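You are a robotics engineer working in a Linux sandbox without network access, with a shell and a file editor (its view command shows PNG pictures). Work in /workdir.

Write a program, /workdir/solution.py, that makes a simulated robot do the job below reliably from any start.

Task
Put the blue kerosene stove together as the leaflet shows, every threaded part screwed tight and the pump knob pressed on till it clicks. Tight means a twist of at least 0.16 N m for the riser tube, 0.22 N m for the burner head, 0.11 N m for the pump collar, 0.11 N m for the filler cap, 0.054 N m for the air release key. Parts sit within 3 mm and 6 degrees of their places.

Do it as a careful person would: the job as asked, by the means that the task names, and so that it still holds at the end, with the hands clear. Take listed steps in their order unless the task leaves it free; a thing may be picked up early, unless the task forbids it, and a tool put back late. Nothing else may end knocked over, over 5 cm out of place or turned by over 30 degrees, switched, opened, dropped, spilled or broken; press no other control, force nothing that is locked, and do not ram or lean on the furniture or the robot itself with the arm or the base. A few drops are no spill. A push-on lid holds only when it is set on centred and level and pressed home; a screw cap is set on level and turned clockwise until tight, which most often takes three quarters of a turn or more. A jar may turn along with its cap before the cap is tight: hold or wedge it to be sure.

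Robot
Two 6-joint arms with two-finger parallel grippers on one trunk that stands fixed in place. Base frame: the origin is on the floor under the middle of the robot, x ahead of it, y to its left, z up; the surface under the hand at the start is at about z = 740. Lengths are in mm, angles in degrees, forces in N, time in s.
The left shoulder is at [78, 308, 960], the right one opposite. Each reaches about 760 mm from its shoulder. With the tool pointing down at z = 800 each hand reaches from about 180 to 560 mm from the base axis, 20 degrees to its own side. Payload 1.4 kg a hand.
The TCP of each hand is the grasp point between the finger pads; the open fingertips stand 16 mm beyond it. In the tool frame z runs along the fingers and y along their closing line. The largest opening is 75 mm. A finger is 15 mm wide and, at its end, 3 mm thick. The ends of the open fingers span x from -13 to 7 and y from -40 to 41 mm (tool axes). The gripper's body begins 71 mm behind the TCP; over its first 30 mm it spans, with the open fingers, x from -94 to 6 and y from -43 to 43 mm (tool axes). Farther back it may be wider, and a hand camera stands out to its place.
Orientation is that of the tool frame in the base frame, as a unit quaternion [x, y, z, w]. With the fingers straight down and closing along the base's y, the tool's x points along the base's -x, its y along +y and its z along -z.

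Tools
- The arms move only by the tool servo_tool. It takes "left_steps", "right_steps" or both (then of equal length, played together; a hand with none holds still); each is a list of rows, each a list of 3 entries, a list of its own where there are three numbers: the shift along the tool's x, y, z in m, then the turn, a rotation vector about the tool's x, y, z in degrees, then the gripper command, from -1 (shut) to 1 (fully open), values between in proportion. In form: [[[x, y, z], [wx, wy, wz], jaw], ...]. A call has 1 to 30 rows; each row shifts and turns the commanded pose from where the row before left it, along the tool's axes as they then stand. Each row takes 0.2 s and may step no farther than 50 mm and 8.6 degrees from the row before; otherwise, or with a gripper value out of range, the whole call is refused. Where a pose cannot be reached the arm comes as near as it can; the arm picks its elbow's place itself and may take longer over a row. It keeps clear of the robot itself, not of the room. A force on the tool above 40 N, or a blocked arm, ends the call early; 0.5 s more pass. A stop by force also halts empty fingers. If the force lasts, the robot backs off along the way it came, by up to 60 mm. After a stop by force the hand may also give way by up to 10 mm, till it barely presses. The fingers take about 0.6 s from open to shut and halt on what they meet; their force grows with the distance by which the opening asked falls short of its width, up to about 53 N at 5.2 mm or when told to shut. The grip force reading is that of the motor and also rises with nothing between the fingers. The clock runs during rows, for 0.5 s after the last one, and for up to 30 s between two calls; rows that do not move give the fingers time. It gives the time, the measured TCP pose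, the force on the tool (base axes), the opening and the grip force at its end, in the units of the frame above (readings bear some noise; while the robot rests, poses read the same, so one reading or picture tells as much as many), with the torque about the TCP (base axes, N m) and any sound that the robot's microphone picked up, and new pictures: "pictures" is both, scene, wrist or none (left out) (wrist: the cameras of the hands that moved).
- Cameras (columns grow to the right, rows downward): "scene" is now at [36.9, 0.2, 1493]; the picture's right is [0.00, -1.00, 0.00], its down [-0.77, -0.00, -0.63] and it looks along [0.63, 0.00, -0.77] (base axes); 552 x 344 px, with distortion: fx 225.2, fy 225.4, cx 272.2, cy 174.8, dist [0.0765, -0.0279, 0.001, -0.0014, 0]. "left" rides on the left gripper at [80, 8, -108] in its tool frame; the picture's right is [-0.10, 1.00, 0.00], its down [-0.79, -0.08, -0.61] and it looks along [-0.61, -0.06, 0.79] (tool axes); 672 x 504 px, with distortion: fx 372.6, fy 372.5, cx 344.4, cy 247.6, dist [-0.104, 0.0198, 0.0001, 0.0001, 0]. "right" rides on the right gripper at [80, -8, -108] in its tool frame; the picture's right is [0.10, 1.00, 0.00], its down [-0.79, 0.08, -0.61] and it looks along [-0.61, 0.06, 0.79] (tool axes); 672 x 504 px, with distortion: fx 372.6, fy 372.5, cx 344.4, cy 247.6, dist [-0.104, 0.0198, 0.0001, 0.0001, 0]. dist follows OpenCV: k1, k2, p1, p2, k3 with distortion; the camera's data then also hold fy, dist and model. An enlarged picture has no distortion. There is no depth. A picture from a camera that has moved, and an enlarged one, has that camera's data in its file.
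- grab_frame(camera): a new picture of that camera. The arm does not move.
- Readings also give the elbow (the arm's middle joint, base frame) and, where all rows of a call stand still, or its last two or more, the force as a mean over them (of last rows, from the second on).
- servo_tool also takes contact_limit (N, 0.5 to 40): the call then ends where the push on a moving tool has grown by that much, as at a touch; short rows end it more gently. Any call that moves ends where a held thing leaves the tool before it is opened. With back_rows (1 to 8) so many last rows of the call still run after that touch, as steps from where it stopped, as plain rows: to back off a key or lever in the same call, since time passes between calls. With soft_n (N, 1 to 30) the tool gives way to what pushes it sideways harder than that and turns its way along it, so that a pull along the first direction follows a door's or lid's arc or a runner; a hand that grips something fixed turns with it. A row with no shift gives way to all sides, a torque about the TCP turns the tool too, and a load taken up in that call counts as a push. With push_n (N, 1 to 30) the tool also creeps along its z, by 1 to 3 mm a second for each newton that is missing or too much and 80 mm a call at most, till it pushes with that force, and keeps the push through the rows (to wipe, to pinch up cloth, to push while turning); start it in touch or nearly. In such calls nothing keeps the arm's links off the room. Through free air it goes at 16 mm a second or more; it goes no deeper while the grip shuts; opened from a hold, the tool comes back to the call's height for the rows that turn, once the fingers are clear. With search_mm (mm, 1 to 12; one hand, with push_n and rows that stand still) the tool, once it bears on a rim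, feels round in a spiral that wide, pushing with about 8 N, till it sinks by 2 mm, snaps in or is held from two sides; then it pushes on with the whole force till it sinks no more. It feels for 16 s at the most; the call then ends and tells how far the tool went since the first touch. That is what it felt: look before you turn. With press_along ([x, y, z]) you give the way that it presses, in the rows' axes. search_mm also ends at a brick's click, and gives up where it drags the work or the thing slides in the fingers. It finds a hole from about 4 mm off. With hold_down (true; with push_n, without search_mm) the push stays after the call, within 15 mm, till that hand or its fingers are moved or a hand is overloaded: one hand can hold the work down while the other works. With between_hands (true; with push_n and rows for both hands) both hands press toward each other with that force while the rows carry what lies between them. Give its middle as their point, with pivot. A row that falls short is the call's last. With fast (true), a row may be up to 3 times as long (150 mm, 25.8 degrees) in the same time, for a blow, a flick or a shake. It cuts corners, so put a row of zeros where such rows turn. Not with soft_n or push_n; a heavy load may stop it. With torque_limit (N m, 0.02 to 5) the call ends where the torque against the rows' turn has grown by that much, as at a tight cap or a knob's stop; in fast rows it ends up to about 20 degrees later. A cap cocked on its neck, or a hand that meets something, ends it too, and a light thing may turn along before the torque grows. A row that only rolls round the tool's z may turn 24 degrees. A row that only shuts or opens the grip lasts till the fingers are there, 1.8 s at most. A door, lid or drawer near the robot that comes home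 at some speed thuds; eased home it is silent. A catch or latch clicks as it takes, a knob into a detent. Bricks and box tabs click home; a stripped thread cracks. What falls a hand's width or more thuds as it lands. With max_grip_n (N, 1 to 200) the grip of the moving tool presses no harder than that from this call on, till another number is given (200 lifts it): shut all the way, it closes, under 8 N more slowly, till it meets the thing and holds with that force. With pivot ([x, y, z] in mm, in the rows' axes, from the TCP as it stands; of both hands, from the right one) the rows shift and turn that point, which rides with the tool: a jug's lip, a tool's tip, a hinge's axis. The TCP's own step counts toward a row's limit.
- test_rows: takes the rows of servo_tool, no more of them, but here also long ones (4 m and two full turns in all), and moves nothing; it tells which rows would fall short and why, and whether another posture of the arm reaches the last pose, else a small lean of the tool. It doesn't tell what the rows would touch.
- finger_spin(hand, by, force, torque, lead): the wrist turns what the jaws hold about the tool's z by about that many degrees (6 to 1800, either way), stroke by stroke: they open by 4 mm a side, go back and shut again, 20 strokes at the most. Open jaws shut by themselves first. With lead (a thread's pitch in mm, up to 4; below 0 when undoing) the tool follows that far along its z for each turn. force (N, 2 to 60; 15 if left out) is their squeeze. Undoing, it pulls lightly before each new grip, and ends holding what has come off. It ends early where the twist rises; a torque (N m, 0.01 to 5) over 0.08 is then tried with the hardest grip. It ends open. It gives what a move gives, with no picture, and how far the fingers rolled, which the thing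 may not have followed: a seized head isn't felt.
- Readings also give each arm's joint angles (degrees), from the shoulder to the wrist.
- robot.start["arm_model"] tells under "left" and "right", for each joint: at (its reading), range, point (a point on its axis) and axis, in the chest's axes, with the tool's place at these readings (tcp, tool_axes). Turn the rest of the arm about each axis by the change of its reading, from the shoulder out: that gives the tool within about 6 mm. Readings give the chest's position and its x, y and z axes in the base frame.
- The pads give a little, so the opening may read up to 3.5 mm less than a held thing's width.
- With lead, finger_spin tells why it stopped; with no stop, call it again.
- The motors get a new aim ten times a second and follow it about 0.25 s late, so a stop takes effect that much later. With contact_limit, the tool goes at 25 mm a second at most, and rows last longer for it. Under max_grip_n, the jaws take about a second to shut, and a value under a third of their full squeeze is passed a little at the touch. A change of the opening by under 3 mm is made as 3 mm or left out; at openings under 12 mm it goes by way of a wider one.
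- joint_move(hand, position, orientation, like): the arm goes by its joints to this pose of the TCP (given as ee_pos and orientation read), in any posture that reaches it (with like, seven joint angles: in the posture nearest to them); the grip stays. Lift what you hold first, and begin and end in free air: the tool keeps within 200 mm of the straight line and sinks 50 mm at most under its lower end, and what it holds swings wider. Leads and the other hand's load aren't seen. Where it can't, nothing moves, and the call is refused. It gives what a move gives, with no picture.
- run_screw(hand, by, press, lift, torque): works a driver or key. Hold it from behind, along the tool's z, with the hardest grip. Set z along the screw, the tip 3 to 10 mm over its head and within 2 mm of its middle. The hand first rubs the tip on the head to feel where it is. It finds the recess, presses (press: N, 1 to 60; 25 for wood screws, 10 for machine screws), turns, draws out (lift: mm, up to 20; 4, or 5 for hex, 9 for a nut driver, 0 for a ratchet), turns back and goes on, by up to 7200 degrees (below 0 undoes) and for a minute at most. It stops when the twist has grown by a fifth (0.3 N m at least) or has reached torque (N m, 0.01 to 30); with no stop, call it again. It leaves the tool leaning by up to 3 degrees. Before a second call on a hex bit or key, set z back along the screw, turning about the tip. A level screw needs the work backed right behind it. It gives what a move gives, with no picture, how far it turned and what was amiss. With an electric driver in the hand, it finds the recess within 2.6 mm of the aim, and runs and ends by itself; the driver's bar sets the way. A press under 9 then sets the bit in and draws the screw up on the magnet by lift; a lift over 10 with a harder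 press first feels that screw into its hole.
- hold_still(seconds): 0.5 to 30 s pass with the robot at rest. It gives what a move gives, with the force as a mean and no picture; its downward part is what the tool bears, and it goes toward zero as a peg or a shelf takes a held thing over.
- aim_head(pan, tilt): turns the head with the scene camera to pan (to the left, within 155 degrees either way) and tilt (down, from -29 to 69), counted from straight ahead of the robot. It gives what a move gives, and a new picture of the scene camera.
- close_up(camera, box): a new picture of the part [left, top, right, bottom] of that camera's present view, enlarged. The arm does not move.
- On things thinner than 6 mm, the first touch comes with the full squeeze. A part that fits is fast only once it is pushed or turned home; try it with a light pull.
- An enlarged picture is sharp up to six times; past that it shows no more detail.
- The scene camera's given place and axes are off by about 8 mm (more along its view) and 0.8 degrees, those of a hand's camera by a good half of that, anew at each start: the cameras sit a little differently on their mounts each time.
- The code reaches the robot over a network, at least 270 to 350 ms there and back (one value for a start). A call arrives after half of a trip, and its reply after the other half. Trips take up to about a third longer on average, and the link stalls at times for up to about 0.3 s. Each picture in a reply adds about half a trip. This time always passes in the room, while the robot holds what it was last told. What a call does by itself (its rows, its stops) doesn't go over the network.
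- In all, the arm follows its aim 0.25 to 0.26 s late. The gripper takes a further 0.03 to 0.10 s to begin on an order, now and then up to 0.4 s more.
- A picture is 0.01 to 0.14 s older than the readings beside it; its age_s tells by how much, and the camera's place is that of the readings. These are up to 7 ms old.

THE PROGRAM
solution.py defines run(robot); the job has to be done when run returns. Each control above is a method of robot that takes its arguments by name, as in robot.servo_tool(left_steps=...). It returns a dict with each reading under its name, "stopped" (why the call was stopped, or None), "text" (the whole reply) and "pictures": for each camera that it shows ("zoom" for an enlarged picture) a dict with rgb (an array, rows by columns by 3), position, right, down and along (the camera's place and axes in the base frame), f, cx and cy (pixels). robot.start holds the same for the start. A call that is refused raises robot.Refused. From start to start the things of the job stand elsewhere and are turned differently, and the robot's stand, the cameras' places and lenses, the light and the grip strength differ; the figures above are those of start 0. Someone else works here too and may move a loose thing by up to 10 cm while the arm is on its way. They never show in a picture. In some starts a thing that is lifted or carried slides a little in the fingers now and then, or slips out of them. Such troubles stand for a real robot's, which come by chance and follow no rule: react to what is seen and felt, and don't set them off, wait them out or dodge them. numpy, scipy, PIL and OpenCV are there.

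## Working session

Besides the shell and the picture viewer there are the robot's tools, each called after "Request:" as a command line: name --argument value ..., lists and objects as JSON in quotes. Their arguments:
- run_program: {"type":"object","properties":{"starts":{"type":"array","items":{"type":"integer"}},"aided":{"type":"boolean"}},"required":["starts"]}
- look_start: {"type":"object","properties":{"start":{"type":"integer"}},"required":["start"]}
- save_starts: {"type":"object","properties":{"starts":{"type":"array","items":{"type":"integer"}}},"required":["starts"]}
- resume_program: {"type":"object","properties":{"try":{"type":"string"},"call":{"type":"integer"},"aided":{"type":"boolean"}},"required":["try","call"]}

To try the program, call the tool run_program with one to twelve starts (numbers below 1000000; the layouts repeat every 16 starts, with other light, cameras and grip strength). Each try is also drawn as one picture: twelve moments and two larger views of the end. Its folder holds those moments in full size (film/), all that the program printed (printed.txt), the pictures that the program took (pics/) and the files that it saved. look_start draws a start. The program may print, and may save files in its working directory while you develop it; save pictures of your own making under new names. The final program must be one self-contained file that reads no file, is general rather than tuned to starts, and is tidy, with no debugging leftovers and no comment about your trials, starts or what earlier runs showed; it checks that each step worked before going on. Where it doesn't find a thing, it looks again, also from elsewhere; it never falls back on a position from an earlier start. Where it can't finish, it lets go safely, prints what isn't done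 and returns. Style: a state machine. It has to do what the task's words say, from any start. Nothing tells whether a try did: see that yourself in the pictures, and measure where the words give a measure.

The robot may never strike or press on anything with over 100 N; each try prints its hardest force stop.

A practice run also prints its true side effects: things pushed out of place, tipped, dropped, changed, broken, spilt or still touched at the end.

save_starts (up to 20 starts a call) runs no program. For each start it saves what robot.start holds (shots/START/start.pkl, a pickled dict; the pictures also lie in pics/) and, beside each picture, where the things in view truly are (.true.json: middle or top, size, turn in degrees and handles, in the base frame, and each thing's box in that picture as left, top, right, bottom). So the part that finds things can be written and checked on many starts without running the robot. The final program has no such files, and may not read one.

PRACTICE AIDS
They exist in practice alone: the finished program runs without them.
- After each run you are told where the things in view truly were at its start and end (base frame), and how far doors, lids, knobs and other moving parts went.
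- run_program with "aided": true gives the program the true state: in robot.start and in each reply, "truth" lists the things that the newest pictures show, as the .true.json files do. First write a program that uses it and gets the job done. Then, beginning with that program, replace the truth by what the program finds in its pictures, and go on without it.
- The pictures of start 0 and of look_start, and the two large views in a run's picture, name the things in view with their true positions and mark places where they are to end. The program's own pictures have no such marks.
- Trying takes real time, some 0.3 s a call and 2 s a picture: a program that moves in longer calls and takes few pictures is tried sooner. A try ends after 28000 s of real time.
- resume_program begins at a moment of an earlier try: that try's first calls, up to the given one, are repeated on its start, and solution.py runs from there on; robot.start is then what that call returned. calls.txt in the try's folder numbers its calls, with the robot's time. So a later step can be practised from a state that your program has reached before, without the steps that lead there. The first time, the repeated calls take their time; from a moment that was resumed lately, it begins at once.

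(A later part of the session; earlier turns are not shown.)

```bash
cd /workdir; cat src/h_hand.py src/i_plans.py
```

```text
from g_bench import *


# ---------------------------------------------------------------------------
# An arm with its gripper and camera
# ---------------------------------------------------------------------------

ARM_ERRORS = {'offsets': ([0] * 6, [1, 1, 1, 2.5, 2.5, 2.5]),
              'backlash': ([0.19, 0.02, 0.02, 0.1, 0.15, 0.08], [0.05] * 6),
              'droop': ([0] * 6, [0.01, 0.5, 0.5, 0.5, 0.5, 0.5]),
              'tool': ([0] * 6, [4, 4, 4, 1.5, 1.5, 1.5]),
              'base': ([0] * 6, [4, 4, 3, 0.4, 0.4, 0.7])}
CLEAR_SIGHT = unit(vec(-0.3, -0.02, 1))
OPEN = 75.0
PINCH = vec(-1, 0, 8)


class Hand(Drive):
    """Poses here are where the tool truly is, as far as the belief tells."""

    def __init__(self, robot, side, bench):
        self.bench, self.belief = bench, bench.belief
        super().__init__(robot, side)
        self.unknowns = self.belief.add(*(np.ravel(column) for column in zip(*ARM_ERRORS.values())))
        self.lens = View(robot.start['pictures'][side])
        self.mount = inverse(read_pose(robot.start, side)) @ self.lens.told
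        self.fingers = np.eye(4)
        self.parking = joints_for(self.base, pose((250, self.sign * 470, 985), tool_axes(self.sign * 40, 10)))

    @property
    def held(self):
        return next((thing for thing in self.bench.things if thing.carrier is self), None)

    def model(self, joints, play):
        """The pose of the camera's bracket at this posture, as a function of the unknowns."""
        middle = apply(tool_at(self.base, joints), vec(-44, 0, -100))
        levers = joint_twists(self.base, joints, middle)[0][:, 2] / 300

        def bracket(values):
            offsets, backlash, droop, slant, footing = values[self.unknowns].reshape(5, 6)
            frame = tool_at(self.base, joints + offsets - backlash * play + droop * levers)
            return nudged(frame @ nudged(np.eye(4), slant), footing, self.base)
        return bracket

    def tool_for(self, joints, play=0):
        return self.model(joints, play)(self.belief.values) @ self.fingers

    @property
    def frame(self):
        return self.tool_for(self.joints, self.play)

    def joints_for(self, tool, play=0):
        """The joint readings at which the tool truly has this pose, or comes nearest to it."""
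        joints = joints_for(self.base, tool, stretch=True)
        for _ in range(3):
            wanted = tool_at(self.base, joints) @ inverse(self.tool_for(joints, play)) @ tool
            joints = joints_for(self.base, wanted, stretch=True)
        return joints

    def reaches(self, tool, slack=0.0):
        return (joint_slack(joints_for(self.base, tool, stretch=True)) > -12
                and joint_slack(self.joints_for(tool)) > slack)

    def outline(self, width, kind=None, grip=None):
        """Points (x, y, z, radius) of the gripper and of what it holds, in the tool's frame."""
        points = hull_points(round(width))
        points = np.c_[points, np.zeros(len(points))]
        if kind:
            points = np.vstack([points, np.c_[apply(grip, kind.posts[:, :3]), kind.posts[:, 3]]])
        return points

    def gap(self, tool, outline, posts):
        """The least distance to the posts and the table; fingertips and held parts may come down to the table."""
        points = np.c_[apply(tool, outline[:, :3]), outline[:, 3]]
        allowance = np.where((outline[:, 2] > -20) | (outline[:, 3] > 0), 15, 0)
        return min(gap_between(points, posts), (points[:, 2] + allowance).min() - TABLE)

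    def line(self, goal, step=20.0, turning=6.0, start=None):
        start = self.frame if start is None else start
        twist = twist_between(start, goal)
        count = int(max(norm(twist[:3]) / step, norm(twist[3:]) / turning)) + 1
        return [self.joints_for(nudged(start, twist * part)) for part in np.arange(1, count + 1) / count]

    def raised(self, joints, height):
        """Joints with the tool lifted to height, tipped outward as far as the reach makes that necessary."""
        tool = tool_at(self.base, joints)
        tool[2, 3] = max(height, tool[2, 3])
        for tip in range(0, 50, 4):
            lifted = joints_for(self.base, nudged(tool, np.r_[0, 0, 0, tip * toward(joints[0] - 90)]))
            if joint_slack(lifted) > -1:
                return lifted
        return joints - vec(0, 12, 0, 0, 0, 0)

    def route(self, start, end, width):
        """A path of joints that keeps clear of the things on the table."""
        held = self.held
        outline = self.outline(self.width, held.kind, held.local) if held else self.outline(width)
        posts = self.bench.posts([held])
        ends = [self.tool_for(joints) for joints in (start, end)]
        gaps = [self.gap(tool, outline, posts) for tool in ends]
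        best, widest = None, -1e9
        for lift in (None, 0, 30, 60, 100, 150, 210):
            stops = [start, end]
            if lift is not None:
                height = max(tool[2, 3] for tool in ends) + lift
                stops[1:1] = [self.raised(joints, height) for joints in stops]
            path = [joints for pair in zip(stops, stops[1:]) for joints in self.between(*pair)]
            least = 1e9
            for joints in path:
                tool = self.tool_for(joints)
                wanted = min([28] + [gap + 0.25 * norm(tool[:3, 3] - near[:3, 3]) for gap, near in zip(gaps, ends)])
                least = min(least, self.gap(tool, outline, posts) - wanted + 1)
            if least > widest:
                best, widest = path, least
            if least >= 0:
                break
        DEV.say('tight route', round(widest)) if widest < 0 else None  # dev
        return best

    def between(self, start, end):
        """Joints on the way from start to end, a row apart."""
        tools = [tool_at(self.base, joints) for joints in np.linspace(start, end, 5)]
        steps = [twist_between(*pair) for pair in zip(tools, tools[1:])]
        count = 4 * max(max(norm(step[:3]) / 48, norm(step[3:]) / 13) for step in steps)
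        return list(np.linspace(start, end, int(count + 0.97) + 1)[1:])

    def travel(self, goal, jaw=None):
        """Go to a pose, or to joints, through free air."""
        end = self.joints_for(goal) if goal.ndim == 2 else goal
        path = self.route(self.joints, end, max(self.jaw, jaw or 0))
        self.follow(path + [end], jaw, fast=True)

    def go(self, goal, jaw=None, step=20.0):
        self.follow(self.line(goal, step), jaw)

    def park(self):
        if abs(self.joints - self.parking).max() > 8:
            self.travel(self.parking)

    def exact_joints(self, goal):
        """Joints for a pose near by, allowing for the play that the move there takes up."""
        change = self.joints_for(goal, self.play) - self.joints
        return self.joints_for(goal, np.clip(self.play + change / 0.15, -1, 1))

    def fine_joints(self, point, target):
        """Joints that bring a point of the tool to target by the shoulder and the wrist alone."""
        used = SHOULDER_ONLY + WRIST_ONLY > 0
        joints, play = self.joints.copy(), np.where(used, 1.0, self.play)
        for _ in range(3):
            shifts = joint_twists(self.base, joints, apply(tool_at(self.base, joints), point))[0]
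            joints[used] += np.degrees(np.linalg.solve(shifts[used].T, target - apply(self.tool_for(joints, play), point)))
        return joints

    def miss(self, goal, point):
        """How far a point that rides with the tool is from where the goal would have it."""
        return apply(goal, point) - apply(self.frame, point)

    def place_at(self, goal, point, tolerance, step=8.0):
        """Go straight to a pose near by, and correct till a point of the tool is within tolerance sideways."""
        self.follow(self.line(goal, step)[:-1] + [self.exact_joints(goal)])
        misses = [self.miss(goal, point)]  # dev
        for _ in range(4):
            miss = self.miss(goal, point)
            if norm(miss * (1, 1, 0.5)) < tolerance:
                break
            self.creep(self.exact_joints(goal))
            misses.append(self.miss(goal, point))  # dev
        DEV.say('place_at', misses)  # dev

    def shut(self, **options):
        self.send(self.rows([self.order] * 2, 0), **options)

    def let_go(self, jaw):
        """Open, with the motors' push taken off first."""
        self.send(self.rows([self.joints + self.sag]) + self.rows([self.order] * 2, min(jaw, OPEN)))

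    def seeing(self, point, distance, pitch, roll, lean=0.0):
        """A tool pose from which point shows clear of the fingers."""
        axes = tool_axes(heading(point - self.base), pitch) @ turn([lean, 0, 0]) @ turn([0, 0, roll])
        return pose(point - axes @ (self.mount[:3, 3] + distance * CLEAR_SIGHT), axes)

    def visit(self, point, distance, roll=0.0, lean=0.0, pitch=0):
        """Go where the camera shows point, as upright as the reach allows; False if there is no such place."""
        outline, posts = self.outline(OPEN), self.bench.posts()
        for pitch in range(pitch, 56, 5):
            tool = self.seeing(point, distance, pitch, roll, lean)
            if self.reaches(tool, 2) and self.gap(tool, outline, posts) > 35:
                self.travel(tool, OPEN)
                return True
        return False

    def look(self, at=None, magnify=1.0):
        bracket = self.model(self.joints, self.play)
        self.lens.frame = bracket(self.belief.values) @ self.mount
        if at is None:
            view = View(self.robot.grab_frame(camera=self.side)['pictures'][self.side])
        else:
            view = zoomed(self.robot, self.side, self.lens, at, magnify)
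        view.place, view.unknowns = lambda values: bracket(values) @ self.mount, self.unknowns
        view.frame, view.tool = self.lens.frame, self.frame
        view.gripper = [(gripper_shapes(self.width), view.tool)]
        DEV.view(view, self.bench, self)  # dev
        return view

    def find_fingers(self, view):
        """Measure where the fingers stand before the camera."""
        others = [(gripper_shapes(self.width)[4:], view.tool)] + self.bench.bodies()
        fit = fit_body([view], finger_shapes(self.width), view.tool, [5, 5, 5, 0.01, 0.01, 0.01], 12, TABLE, others)
        DEV.say(self.side, 'fingers', (inverse(view.tool) @ fit.frame)[:3, 3], round(fit.support, 2))  # dev
        if fit.support > 0.6:
            self.fingers = self.fingers @ inverse(view.tool) @ fit.frame
            view.gripper = [(gripper_shapes(self.width), fit.frame)]
        return fit.support > 0.6

    def inspect(self, views, expected):
        """Measure how the held part lies in the fingers; if not about as expected, it may have slid."""
        part, view = self.held, views[0]
        axes = block_diag(view.tool[:3, :3], view.tool[:3, :3])
        others = view.gripper + self.bench.bodies([part])
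        narrow, wide = ((2, 0.7, 2, 0.6, 0.8, 1.5), 6), ((5, 1, 5, 1, 7, 2), 14)
        fits = []
        for slide, (spread, reach) in ((0, narrow), (0, wide), (4, narrow), (-4, narrow), (8, narrow), (-8, narrow)):
            fits.append(fit_body(views, part.kind.shapes, view.tool @ shifted(expected, (slide, 0, 0)),
                                 axes @ np.diag(np.square(spread)) @ axes.T, reach, TABLE, others, apply(view.tool, PINCH)))
            DEV.say('in hand', twist_between(expected, inverse(view.tool) @ fits[-1].frame), round(fits[-1].support, 2), fits[-1].count)  # dev
            if fits[0].support > 0.7 or fits[-1].support > 0.9:
                break
        best = max(fits, key=lambda fit: fit.support + 0.1 * (fit is fits[0])
                   - 0.012 * norm(twist_between(view.tool @ expected, fit.frame)))
        if best.support > 0.45:
            part.local = inverse(view.tool) @ best.frame
        return best.support > 0.45

    def locate_tank(self, views):
        """The tank's pose as these views show it, which near by is truer than the belief's."""
        fit = self.bench.sight_tank(views)
        if not fit:
            raise Trouble('the tank is not in sight')
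        return self.frame @ inverse(views[0].tool) @ fit.frame
from h_hand import *


# ---------------------------------------------------------------------------
# Choosing grasps, free spots and the tank's way
# ---------------------------------------------------------------------------

PITCHES = (0, 10, 20, 28, 35, 42, 47, 51)
HOVER = 18.0


class Grasp:
    """A way to hold a thing: local is the tool's pose in the thing's frame."""

    def __init__(self, hand, thing, hold, width, pitch):
        self.hand, self.thing, self.width, self.pitch = hand, thing, width, pitch
        self.local = hold @ pose(rotation=tool_axes(0, pitch)) @ pose(-PINCH)
        self.jaw = min(width + 26, OPEN)
        self.back = max(50.0, thing.kind.height - hold[2, 3] + 32)

    @property
    def tool(self):
        return self.thing.frame @ self.local

    def before(self, distance):
        return self.tool @ pose(-distance * UP)

    @property
    def lifted(self):
        return shifted(self.tool, 42 * UP) if self.thing.carrier else self.before(self.back)


def grasps(hand, thing, pitches=PITCHES, without=None):
    """The ways in which the hand can take the thing from where it stands, the most natural first."""
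    posts, found = hand.bench.posts([thing, without]), []
    for hold, width in thing.kind.holds:
        for pitch in pitches:
            grasp = Grasp(hand, thing, hold, width, pitch)
            stops = (grasp.tool, grasp.before(grasp.back / 2), grasp.before(grasp.back), grasp.lifted)
            if all(hand.reaches(tool, 1) for tool in stops):
                gap = min(hand.gap(tool, hand.outline(grasp.jaw), posts) for tool in stops)
                if gap > 3:
                    roll = hand.joints_for(grasp.tool)[5]
                    found.append((abs(pitch) + 0.15 * abs(roll) + 3 * max(14 - gap, 0), grasp))
    return [grasp for _, grasp in sorted(found, key=lambda pair: pair[0])]


class Seat:
    """A part's place in the tank's frame.

    The part meets its mate entry above there and is free of everything at clear; from drop it falls home by itself.
    It goes in best when tipped by tip. A peg goes into its mate, other parts go over theirs.
    A threaded part takes about turns degrees, with a squeeze at which the fingers slip once it is tight.
    """

    def __init__(self, kind, local, entry, tip, peg=False, turns=0, squeeze=0.0, clear=0.0, drop=4.5):
        self.kind, self.local, self.entry, self.tip, self.peg = kind, local, entry, tip, peg
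        self.turns, self.squeeze, self.threaded = turns, squeeze, turns > 0
        self.clear, self.drop = max(clear, entry), drop
        self.yaws = (0,) if kind is LEG else range(0, 360, 90 if kind is RING else 15)
        self.pitches = (0,) if self.threaded else PITCHES if kind in (LEG, RING, PLUNGER) else PITCHES[:2]


def placings(hand, frame, yaws, grip, width, heights, without):
    """Poses of a held part at frame, turned by one of yaws, that the hand can bring it to from heights above."""
    posts, outline, found = hand.bench.posts(without), hand.outline(width + 10), []
    for yaw in yaws:
        goal = frame @ flat_pose((0, 0, 0), yaw)
        tools = [shifted(goal, height * UP) @ inverse(grip) for height in heights]
        if all(hand.reaches(tool, 1) for tool in tools):
            gap = hand.gap(tools[0], outline, posts)
            if gap > -1:
                found.append((goal, hand.joints_for(tools[0])[5], gap))
    return found


def stroke_range(options):
    """Of the placings of a threaded part, the longest run of neighbouring rolls."""
    runs = []
    for option in sorted((option for option in options if option[2] > 4), key=lambda option: option[1]):
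        if not runs or option[1] - runs[-1][-1][1] > 24:
            runs.append([])
        runs[-1].append(option)
    return max(runs, key=len, default=[])


def seatings(hand, part, seat, grip, width):
    """Poses in which the hand can bring a part to its seat, the best first."""
    frame = hand.bench.tank.frame @ seat.local
    options = placings(hand, frame, seat.yaws, grip, width, (0 if seat.threaded else 4, seat.entry - 3), [part])
    across = np.cross(UP, toward(heading(hand.base - frame[:3, 3])))

    def hovers(goal):
        tools = [nudged(goal, np.r_[0, 0, seat.clear + HOVER, tip * across]) @ inverse(grip) for tip in (0, seat.tip)]
        return any(hand.reaches(tool, 1) for tool in tools)
    if seat.threaded:
        run = [goal for goal, _, _ in stroke_range(options)]
        return run if len(run) > max(part.kind.period, 75) / 15 and hovers(run[len(run) // 2]) else []
    options.sort(key=lambda option: 0.1 * abs(option[1]) - min(option[2], 12))
    return [goal for goal, _, gap in options if hovers(goal) and (gap > 5 or seat.kind is not LEG)]


def is_firm(grasp):
    """The key can be carried by the ends of its wing, but not turned so."""
    return grasp.thing.kind is not KEY or grasp.width < 10


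def grasp_for_seat(hands, part, seat, pitches=None):
    """A grasp in which a hand can take the part straight to its seat, or None."""
    for hand in sorted(hands, key=lambda hand: norm(part.place - hand.base)):
        useless = set()
        for grasp in filter(is_firm, grasps(hand, part, pitches or seat.pitches)):
            sort = (grasp.pitch, round(yaw_of(grasp.local)) if part.kind is LEG else 0)
            if sort not in useless and seatings(hand, part, seat, inverse(grasp.local), grasp.width):
                return grasp
            useless.add(sort)


def free_spots(bench, part, taker, keep_off):
    """Places on the table where the taker could pick the part up from straight above, the best first."""
    posts = np.vstack([bench.posts([part]), keep_off])
    found = []
    for x in range(245, 520, 15):
        for y in range(-555, 600, 15):
            spot = vec(x, y, TABLE)
            if 250 < norm((spot - taker.base)[:2]) < 455 and x - part.kind.radius > 225:
                gap = gap_between(np.r_[spot, part.kind.radius][None], posts)
                if gap > 30:
                    found.append((0.1 * norm(spot - part.place) - min(gap, 75), spot))
    return [spot for _, spot in sorted(found, key=lambda pair: pair[0])]


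def landing(hand, part, spot, grip, width):
    """The pose in which the hand best sets a part down at a spot, or None."""
    options = placings(hand, pose(spot), range(0, 360, 20), grip, width + 10, (0, 40), [part])
    return min((option for option in options if option[2] > 6), key=lambda option: abs(option[1]), default=[None])[0]


def relay_plan(hands, part, taker, keep_off):
    """A grasp and a pose on the table that bring the part within the taker's easy reach, or None."""
    spots = free_spots(taker.bench, part, taker, keep_off)
    for hand in sorted(hands, key=lambda hand: norm(part.place - hand.base)):
        for pitch in PITCHES:
            within = [spot for spot in spots if 240 + 3 * pitch < norm((spot - hand.base)[:2]) < 465 + 4.2 * pitch]
            for grasp in grasps(hand, part, (pitch,))[:2] if within else ():
                for spot in within[:24:3]:
                    goal = landing(hand, part, spot, inverse(grasp.local), grasp.width)
                    if goal is not None and any(map(is_firm, grasps(taker, Thing(part.kind, goal), (0,), part))):
                        return grasp, goal


WORK_PLACES = [(322, 40, -90), (324, 28, -90), (324, 50, -90), (326, 38, -98), (332, 16, -96)]
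BASE_POSTS = TANK.posts[:4]


class Haul:
    """A way for the tank to a work place, bowed to the side by bow."""

    def __init__(self, start, place, bow):
        self.start, self.bow = start @ pose(TANK.middle), bow
        self.twist = twist_between(self.start, standing(place) @ pose(TANK.middle))
        self.length = norm(self.twist[:3]) + abs(bow) + 2 * abs(self.twist[5])
        self.frames = [self.at(part) for part in np.linspace(0, 1, 9)]
        self.swept = np.vstack([np.c_[apply(frame, BASE_POSTS[:, :3]), BASE_POSTS[:, 3]] for frame in self.frames])
        self.grips, self.righting = {}, {}

    def at(self, part):
        aside = vec(0, self.bow * math.sin(math.pi * part), 0)
        return shifted(nudged(self.start, self.twist * part), aside) @ pose(-TANK.middle)

    def gap_to(self, thing):
        return gap_between(np.c_[self.swept[:, :2], np.full(len(self.swept), TABLE), self.swept[:, 3]], thing.posts)

    def choose_grip(self, hand, holds, pitches, posts, righting):
        """The most upright grip that the hand can keep all the way; righting, it ends upright."""
        outline = hand.outline(45)
        for pitch in pitches:
            for hold in holds:
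                local = hold @ pose(rotation=tool_axes(0, pitch)) @ pose(-PINCH)
                self.grips[hand], self.righting[hand] = local, pitch * righting
                tools = [self.tool(hand, local, part) for part in np.linspace(0, 1, 9)]
                tools.append(tools[0] @ pose(-45 * UP))
                if all(hand.reaches(tool, 2) and hand.gap(tool, outline, posts) > 16 for tool in tools):
                    return True
        return False

    def tool(self, hand, grip, part):
        return self.at(part) @ grip @ nudged(np.eye(4), vec(0, 0, 0, 0, part * self.righting[hand], 0), PINCH)


def haul_plan(bench, left, right):
    """The way that disturbs the least, with the loose parts that stand in it, or None."""
    rack = [thing for thing in bench.things if bench.rack in (thing, thing.carrier)]
    posts = np.vstack([TRUNK] + [thing.posts for thing in rack])
    options = []
    for rank, place in enumerate(WORK_PLACES):
        for bow in (0, 18, 36, -18, -36, -70, -105):
            haul = Haul(bench.tank.frame, place, bow)
            room = haul.gap_to(bench.rack)
            in_way = [part for part in bench.loose if haul.gap_to(part) < 20]
            if room > 12:
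                options.append((30 * len(in_way) + 8 * rank + 0.1 * abs(bow) + 3 * max(32 - room, 0), haul, in_way))
    natural = heading(apply(bench.tank.frame, BARREL) - right.base) - yaw_of(bench.tank.frame)
    barrel = [flat_pose(BARREL - 7 * UP, natural + yaw) for yaw in (0, -15, 15)]
    socket = [SOCKETS[1] @ flat_pose(-12 * UP, 270)]
    for _, haul, in_way in sorted(options, key=lambda option: option[0]):
        if (haul.choose_grip(left, socket, (0, 15, 25, 35, 45, 55), posts, True)
                and haul.choose_grip(right, barrel, (35, 45, 55), posts, False)):
            return haul, in_way
```

```bash
cd /workdir; cat src/j_skills.py; cat src/l_job.py
```

```text
from i_plans import *


# ---------------------------------------------------------------------------
# Taking, putting down and hauling
# ---------------------------------------------------------------------------

def sight_rack(bench, view):
    return bench.sight(bench.rack, [view], 6) or bench.find_rack([view], bench.rack.place) and bench.sight(bench.rack, [view])


def sight_before_grasp(grasp):
    """Go before the part and look at it; False if it has moved so far that the grasp must be chosen anew."""
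    hand, part, planned = grasp.hand, grasp.thing, grasp.tool
    bench = hand.bench
    hand.travel(grasp.before(grasp.back), grasp.jaw)
    view = hand.look()
    if part.carrier is bench.rack:
        found = sight_rack(bench, view)
    else:
        found = part in bench.refresh(view, part)
        if found and part.kind in (RING, KEY):
            bench.align(view, part)
        found = found and bench.sight(part, [view])
    if not found:
        if part.carrier is None:
            bench.forget(part)
        raise Trouble(f'the {part.kind.name} is not where it was')
    change = twist_between(planned, grasp.tool)
    DEV.say('before', hand.side, part.kind.name, grasp.pitch, hand.joints[5], change)  # dev
    return norm(change[:3]) < 20 and norm(change[3:]) < 15 and hand.reaches(grasp.tool)


def has_hold(hand, width):
    return max(width - 4.5, 2) < hand.width < width + 2.5


def check_hold(hand, width):
    if not has_hold(hand, width):
        raise Trouble(f'the fingers stand at {hand.width} mm instead of {width}')


def take(grasp, error=np.eye(4), lift=True):
    """Close in on a part and grip it; error carries the grasp from where it is believed to where it is tried."""
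    hand, part, goal = grasp.hand, grasp.thing, error @ grasp.tool
    rise = grasp.lifted[:3, 3] - grasp.tool[:3, 3]
    hand.follow(hand.line(goal @ pose((14 - grasp.back) * UP), 8))
    hand.place_at(goal, PINCH, 2.0, 10)
    hand.shut()
    DEV.say('shut', hand.width, hand.miss(goal, PINCH), DEV.truth(part.kind.name, apply(inverse(hand.bench.tank.frame), part.place)[:2]))  # dev
    check_hold(hand, grasp.width)
    slip = twist_between(pose(PINCH), inverse(hand.frame) @ goal @ pose(PINCH)) * vec(1, 0, 1, 0, 1, 0)
    part.local, part.carrier = nudged(inverse(grasp.local), slip, PINCH), hand
    if lift:
        hand.go(shifted(hand.frame, rise), step=12)
        check_hold(hand, grasp.width)


def withdraw(hand, distance=50.0):
    """Back away from what stands between the open fingers."""
    ways = (shifted(hand.frame, distance * UP), hand.frame @ pose(-distance * UP))
    hand.go(next((tool for tool in ways if hand.reaches(tool)), ways[-1]), step=14)


def put_down(grasp, spot):
    hand, part = grasp.hand, grasp.thing
    hand.travel(shifted(spot, 35 * UP) @ inverse(part.local))
    check_hold(hand, grasp.width)
    hand.press(hand.line(shifted(spot, 8 * UP) @ inverse(part.local), 12)
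               + hand.line(shifted(spot, -2 * UP) @ inverse(part.local), 4, start=shifted(spot, 8 * UP) @ inverse(part.local)), 1.0)
    part.set(standing([*part.place[:2], yaw_of(part.frame)]))
    hand.let_go(grasp.width + 20)
    withdraw(hand, grasp.back - 5)
    DEV.say('put', part.kind.name, part.place, DEV.truth(part.kind.name))  # dev


def set_aside(grasp):
    """Put a held part down wherever there is room."""
    hand, part = grasp.hand, grasp.thing
    for spot in free_spots(hand.bench, part, hand, np.zeros((0, 4)))[:60:3]:
        goal = landing(hand, part, spot, part.local, grasp.width)
        if goal is not None:
            return put_down(grasp, goal)
    raise Trouble(f'there is no room for the {part.kind.name}')


def play_together(orders_of, jaw=None):
    counts = np.max([hand.row_counts(orders) for hand, orders in orders_of.items()], 0)
    return play_rows({hand: hand.rows(orders, jaw, counts) for hand, orders in orders_of.items()})


def grip_tank(bench, haul):
    list(haul.grips)[1].park()
    for hand, local in haul.grips.items():
        hand.travel(bench.tank.frame @ local @ pose(-45 * UP), 45)
        tank = hand.locate_tank([hand.look()])
        if norm(bench.tank.place - haul.at(0)[:3, 3]) > 15:
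            raise Trouble('the tank is not where it was')
        hand.place_at(tank @ local, PINCH, 2.5, 12)
    play_together({hand: [hand.order] * 2 for hand in haul.grips}, 0)
    DEV.say('tank grips', [hand.width for hand in haul.grips])  # dev
    for hand, width in zip(haul.grips, (16.7, 22)):
        check_hold(hand, width)


def drag_tank(bench, haul):
    """Slide the tank along its way with both hands, each pulling as hard as it must to keep up.

    The right hand, high up on the drum, lifts as it pulls, so that the tank does not tip.
    """
    grips = {hand: inverse(haul.at(0)) @ hand.frame for hand in haul.grips}
    forces = {hand: vec(0, 0, 1 if hand.sign > 0 else 5) for hand in grips}

    def tool(hand, part):
        return shifted(haul.tool(hand, grips[hand], part), 2 * UP)
    done = 0.0
    for step in range(24):
        misses = {hand: hand.miss(tool(hand, done), PINCH) for hand in grips}
        worst = max(norm(miss) for miss in misses.values())
        if min(hand.width for hand in grips) < 8 or done == 1 and (worst < 8 or step > 16):
            break
        ahead = min(1, done + np.clip(60 - 2 * worst, 0, min(48, 12 + 12 * step)) / haul.length)
        orders = {}
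        for hand, force in forces.items():
            force += 0.7 * hand.force_for(misses[hand])
            force[:2] *= min(1, (8 if hand.sign > 0 else 12) / (norm(force[:2]) + 1e-9))
            force[2] = np.clip(force[2], -2 if hand.sign > 0 else 0.8 * norm(force[:2]), 14)
            path = [hand.joints_for(tool(hand, part)) for part in np.linspace(done, ahead, 5)[1:]]
            orders[hand] = [joints + hand.sag + hand.load_for(joints, force) for joints in path]
        going = play_together(orders)
        DEV.say('drag', float(ahead), list(forces.values()), list(misses.values()), DEV.truth('tank'))  # dev
        if not going:
            break
        done = ahead
    play_together({hand: np.linspace(hand.order, hand.joints_for(shifted(hand.frame, -2 * UP)) + hand.sag, 5)[1:]
                   for hand in grips})
    held = [hand.frame @ inverse(haul.tool(hand, grip, done)) @ haul.at(done) for hand, grip in grips.items() if hand.width > 8]
    bench.tank.loosen(10, 4, held[0] if held else None)


def release_tank(left, right):
    play_together({hand: [hand.joints + hand.sag] * 3 for hand in (left, right)}, 50)
    withdraw(left, 60)
    left.park()
    withdraw(right, 60)
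from k_fitting import *


# ---------------------------------------------------------------------------
# The job, as a state machine: each state does one step and returns the next state
# ---------------------------------------------------------------------------

SEATS = [Seat(RISER, pose(29.6 * UP), 9, 6, turns=1440, squeeze=22),
         Seat(CUP, pose(75.2 * UP), 11.7, 10),
         Seat(HEAD, pose(78 * UP), 9, 6, turns=1455, squeeze=15),
         Seat(INNER_CAP, pose(111.5 * UP), 12.3, 6),
         Seat(OUTER_CAP, pose(111.5 * UP), 6.8, 4, peg=True, clear=18),
         *(Seat(LEG, SOCKETS[index] @ pose(-33.8 * UP), 33.8, 9, peg=True, drop=22) for index in (2, 0, 1)),
         Seat(RING, pose(153.4 * UP), 10.5, 0),
         Seat(FILLER_CAP, pose(NECK - 12 * UP), 12, 5, turns=1080, squeeze=23),
         Seat(KEY, pose(NECK + 4.8 * UP), 7.2, 7, turns=1080, squeeze=14),
         Seat(PLUNGER, pose(BARREL - 62 * UP), 62, 8, peg=True, drop=25),
         Seat(COLLAR, pose(BARREL - 11 * UP), 11, 6, turns=1080, squeeze=23, clear=49),
         Seat(KNOB, pose(BARREL + 29 * UP), 9, 10)]
LOOKOUTS = [vec(x, y, TABLE) for y in (60, 260, 460) for x in (330, 580)]
MOST_STATES, MOST_SETBACKS = 400, 6


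class Job:
    def __init__(self, robot):
        self.robot, self.bench = robot, Bench(robot)
        self.left, self.right = self.hands = [Hand(robot, side, self.bench) for side in SIDES]
        self.seats = list(SEATS)
        self.stage = self.survey
        self.haul = self.grasp = self.fitting = None
        self.setbacks = self.relays = self.hauls = 0
        self.laid_out = []

    def run(self):
        state = self.stage
        for _ in range(MOST_STATES):
            DEV.say('STATE', state.__name__)  # dev
            try:
                state = state()
            except (Trouble, self.robot.Refused, np.linalg.LinAlgError) as trouble:
                print(f'Setback: {trouble}')
                DEV.say('SETBACK', repr(trouble)[:200])  # dev
                self.setbacks += 1
                state = self.recover if self.setbacks <= MOST_SETBACKS else None
            if state is None:
                return

    @property
    def seat(self):
        return self.seats[0]

    @property
    def variation(self):
        """After a setback, a part is gripped a little higher or lower."""
        return pose((0, 3, 0, -3)[self.setbacks % 4] * UP)

    def parts_for(self, seat):
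        if seat.kind is LEG:
            return [leg for leg in self.bench.legs if leg.carrier is self.bench.rack]
        return [part for kind, part in self.bench.parts.items() if kind is seat.kind]

    def fitter_of(self, part):
        return self.left if part.kind is RING else self.right

    def use(self, hand):
        """Get the other hand out of this one's way."""
        for other in self.hands:
            if other is not hand:
                other.park()
        return hand

    def look_round(self, hand, views):
        """Look at the tank from several places; returns how often it showed."""
        point, count = apply(self.bench.tank.frame, TANK.middle), 0
        for view in views:
            if self.use(hand).visit(point, *view):
                view = hand.look()
                count += bool(self.bench.sight_tank([view]))
                if self.hauls:
                    self.bench.refresh(view)
        return count

    def relay(self, part, taker, keep_off=np.zeros((0, 4))):
        """Move a part to a place from where the taker can use it; False if there is no way to."""
        for _ in range(4):
            plan = relay_plan(self.hands, part, taker, keep_off)
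            if not plan:
                return False
            self.grasp = plan[0]
            self.use(self.grasp.hand)
            if sight_before_grasp(self.grasp):
                take(self.grasp, self.variation)
                put_down(*plan)
                return True
        raise Trouble(f'the {part.kind.name} does not stay in its place')

    def survey(self):
        """Find the things on the table with the head's camera."""
        for hand in self.hands:
            hand.jump(hand.parking)
        for aim in HEAD_AIMS:
            self.bench.survey(aim)
            if self.bench.rack and len(self.bench.loose) == len(LOOSE_KINDS):
                break
        if not self.bench.tank or not self.bench.rack:
            raise Trouble('the tank or the rack is not in sight')
        self.stage = self.calibrate
        return self.stage

    def calibrate(self):
        """Learn where each hand's fingers and camera truly are."""
        before = self.bench.tank.frame
        for hand in self.hands:
            for across in (300, 380, 220):
                self.use(hand).travel(pose((330, hand.sign * across, 985), tool_axes(0)), 50)
                if hand.find_fingers(hand.look()):
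                    break
            if not self.look_round(hand, ((330, 0), (300, -hand.sign * 50))):
                raise Trouble(f'the tank does not show to the {hand.side} hand')
        self.bench.realign(before)
        if self.use(self.left).visit(apply(self.bench.rack.frame, 40 * UP), 330):
            sight_rack(self.bench, self.left.look())
        self.stage = self.clear_way
        return self.stage

    def clear_way(self):
        """Plan the tank's way to where both hands can work on it, and take away what stands there."""
        plan = haul_plan(self.bench, *self.hands)
        if not plan:
            self.look_round(self.left, ((300, 40), (300, -40)))
            raise Trouble('there is no way to bring the tank within reach')
        self.haul, in_way = plan
        DEV.say('haul', self.haul.at(1)[:2, 3], self.haul.bow, [part.kind.name for part in in_way])  # dev
        for part in sorted(in_way, key=lambda part: norm(part.place - self.right.base)):
            if any(self.relay(part, taker, self.haul.swept) for taker in (self.fitter_of(part), self.left)):
                return self.clear_way
        return self.move_tank

    def move_tank(self):
        grip_tank(self.bench, self.haul)
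        self.hauls += 1
        drag_tank(self.bench, self.haul)
        release_tank(*self.hands)
        for hand in self.hands[::-1]:
            self.look_round(hand, ((270, -80), (250, 0, 0, 10), (270, 80)))
        DEV.say('tank', self.bench.tank.place, yaw_of(self.bench.tank.frame), DEV.truth('tank'), [self.can_work_at(seat) for seat in self.seats])  # dev
        if not all(map(self.can_work_at, self.seats)) and self.hauls < 4:
            return self.clear_way
        self.stage = self.lay_out
        return self.stage

    def can_work_at(self, seat):
        """Whether the tank stands so that a hand can reach this seat with its part."""
        if seat.kind in (LEG, PLUNGER):
            return any(grasp_for_seat(self.hands, part, seat) for part in self.parts_for(seat))
        part = Thing(seat.kind, np.eye(4))
        ways = (Grasp(self.fitter_of(part), part, *seat.kind.holds[0], pitch) for pitch in seat.pitches)
        return any(seatings(grasp.hand, part, seat, inverse(grasp.local), grasp.width) for grasp in ways)

    def lay_out(self):
        """While the stove is low, bring near the parts that no hand could take straight to their seats."""
        for seat in self.seats:
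            for part in self.parts_for(seat):
                if part.carrier is None and part.kind is not RING and part not in self.laid_out:
                    self.laid_out.append(part)
                    if not grasp_for_seat(self.hands, part, seat) and self.relay(part, self.right):
                        return self.lay_out
        self.stage = self.fetch
        return self.stage

    def fetch(self):
        """Pick up the next part."""
        if not self.seats:
            return None
        DEV.say('=====', self.seat.kind.name)  # dev
        parts = self.parts_for(self.seat)
        if not parts:
            return self.search
        grasp = next(filter(None, (grasp_for_seat(self.hands, part, self.seat) for part in parts)), None)
        if not grasp:
            self.relays += 1
            if parts[0].carrier or self.relays > 4 or not self.relay(parts[0], self.fitter_of(parts[0])):
                raise Trouble(f'the {self.seat.kind.name} is out of reach')
            return self.fetch
        self.grasp = grasp
        self.use(grasp.hand)
        if not sight_before_grasp(grasp):
            return self.fetch
        take(grasp, self.variation)
        return self.insert

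    def insert(self):
        self.fitting = Fitting(self.grasp, self.seat)
        self.fitting.insert()
        self.stage = self.check
        return self.screw if self.seat.threaded else self.release

    def screw(self):
        self.fitting.screw()
        return self.release

    def release(self):
        self.fitting.release()
        return self.check

    def check(self):
        """See that the part sits in its place. The plunger's bright rod does not show well; it was felt to the bottom."""
        hand, part, seat = self.fitting.hand, self.fitting.part, self.seat
        point, seen = apply(part.frame, part.kind.middle), None
        if seat.kind is PLUNGER:
            return self.tick_off
        for view in (None, (230, -50, 0, 15), (230, 50, 0, 15)):
            if view is None or hand.visit(point, *view):
                found = seen_on_stove(hand, part)
                seen = seen if found is None else found
                if found is not None and self.in_place(found):
                    break
        self.stage = self.fetch
        if seen is None:
            self.bench.forget(part)
            raise Trouble(f'the {part.kind.name} is not on the stove')
        if not self.in_place(seen) or seat.threaded and not self.fitting.tight:
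            part.local = seen
            return self.take_again
        return self.tick_off

    def tick_off(self):
        self.seats.pop(0)
        self.setbacks, self.relays, self.stage = 0, 0, self.fetch
        return self.stage

    def in_place(self, frame):
        miss = frame[:3, 3] - self.seat.local[:3, 3]
        return norm(miss[:2]) < 3 and miss[2] < (8 if self.seat.kind is LEG else 3) and lean_of(frame) < 6

    def take_again(self):
        """Grip a part that is on the stove but not home, to screw it on or to set it in anew."""
        hand, part, seat = self.fitting.hand, self.fitting.part, self.seat
        self.setbacks += 1
        self.grasp = grasp_for_seat([hand], part, seat, (self.grasp.pitch,))
        if not self.grasp or self.setbacks > MOST_SETBACKS:
            return None
        hand.travel(self.grasp.before(self.grasp.back), self.grasp.jaw)
        error = hand.locate_tank([hand.look()]) @ inverse(self.bench.tank.frame)
        engaged = error @ part.frame
        take(self.grasp, error, lift=not seat.threaded)
        if not seat.threaded:
            return self.insert
        self.fitting = Fitting(self.grasp, seat, engaged, self.fitting.turned)
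        self.stage = self.check
        return self.screw

    def search(self):
        """Look for the part that is wanted next, with the head's camera and then with the hands'."""
        kind, bench = self.seat.kind, self.bench
        if kind in LOOSE_KINDS:
            for hand in self.hands:
                hand.park()
            for aim in HEAD_AIMS[:3]:
                if kind in bench.survey(aim):
                    return self.fetch
            for hand in self.hands if kind in (RING, FILLER_CAP) else self.hands[::-1]:
                for point in LOOKOUTS:
                    if self.use(hand).visit(point * (1, hand.sign, 1), 330):
                        bench.discover(hand.look(), kind)
                    if kind in bench.parts:
                        return self.fetch
        raise Trouble(f'the {kind.name} is nowhere in sight')

    def recover(self):
        """After a setback, get the hands into a known state and take up the stage again."""
        for hand in self.hands:
            part = hand.held
            if part and has_hold(hand, self.grasp.width):
                if self.stage == self.fetch and (part.kind not in LOOSE_KINDS or self.setbacks % 2):
                    return self.insert
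                set_aside(self.grasp)
            elif part:
                self.bench.forget(part)
            if hand.jaw == 0:
                hand.let_go(hand.width + 22)
                withdraw(hand)
            hand.send(hand.rows([hand.order]), max_grip_n=200)
        return self.stage

    def finish(self):
        """Leave the hands empty and clear of the work, and tell what is not done."""
        for hand in self.hands:
            try:
                if hand.held and has_hold(hand, self.grasp.width):
                    set_aside(self.grasp)
                if hand.jaw == 0:
                    hand.let_go(hand.width + 22)
                    withdraw(hand)
                hand.park()
            except (Trouble, self.robot.Refused) as trouble:
                print(f'The {hand.side} hand could not be parked: {trouble}')
        if self.seats:
            print('Not done: ' + ', '.join(seat.kind.name for seat in self.seats))
        else:
            print('The stove is put together.')


def run(robot):
    robot = DEV.begin(robot)  # dev
    job = Job(robot)
    DEV.hook('job', job)  # dev
    job.run()
    job.finish()
```

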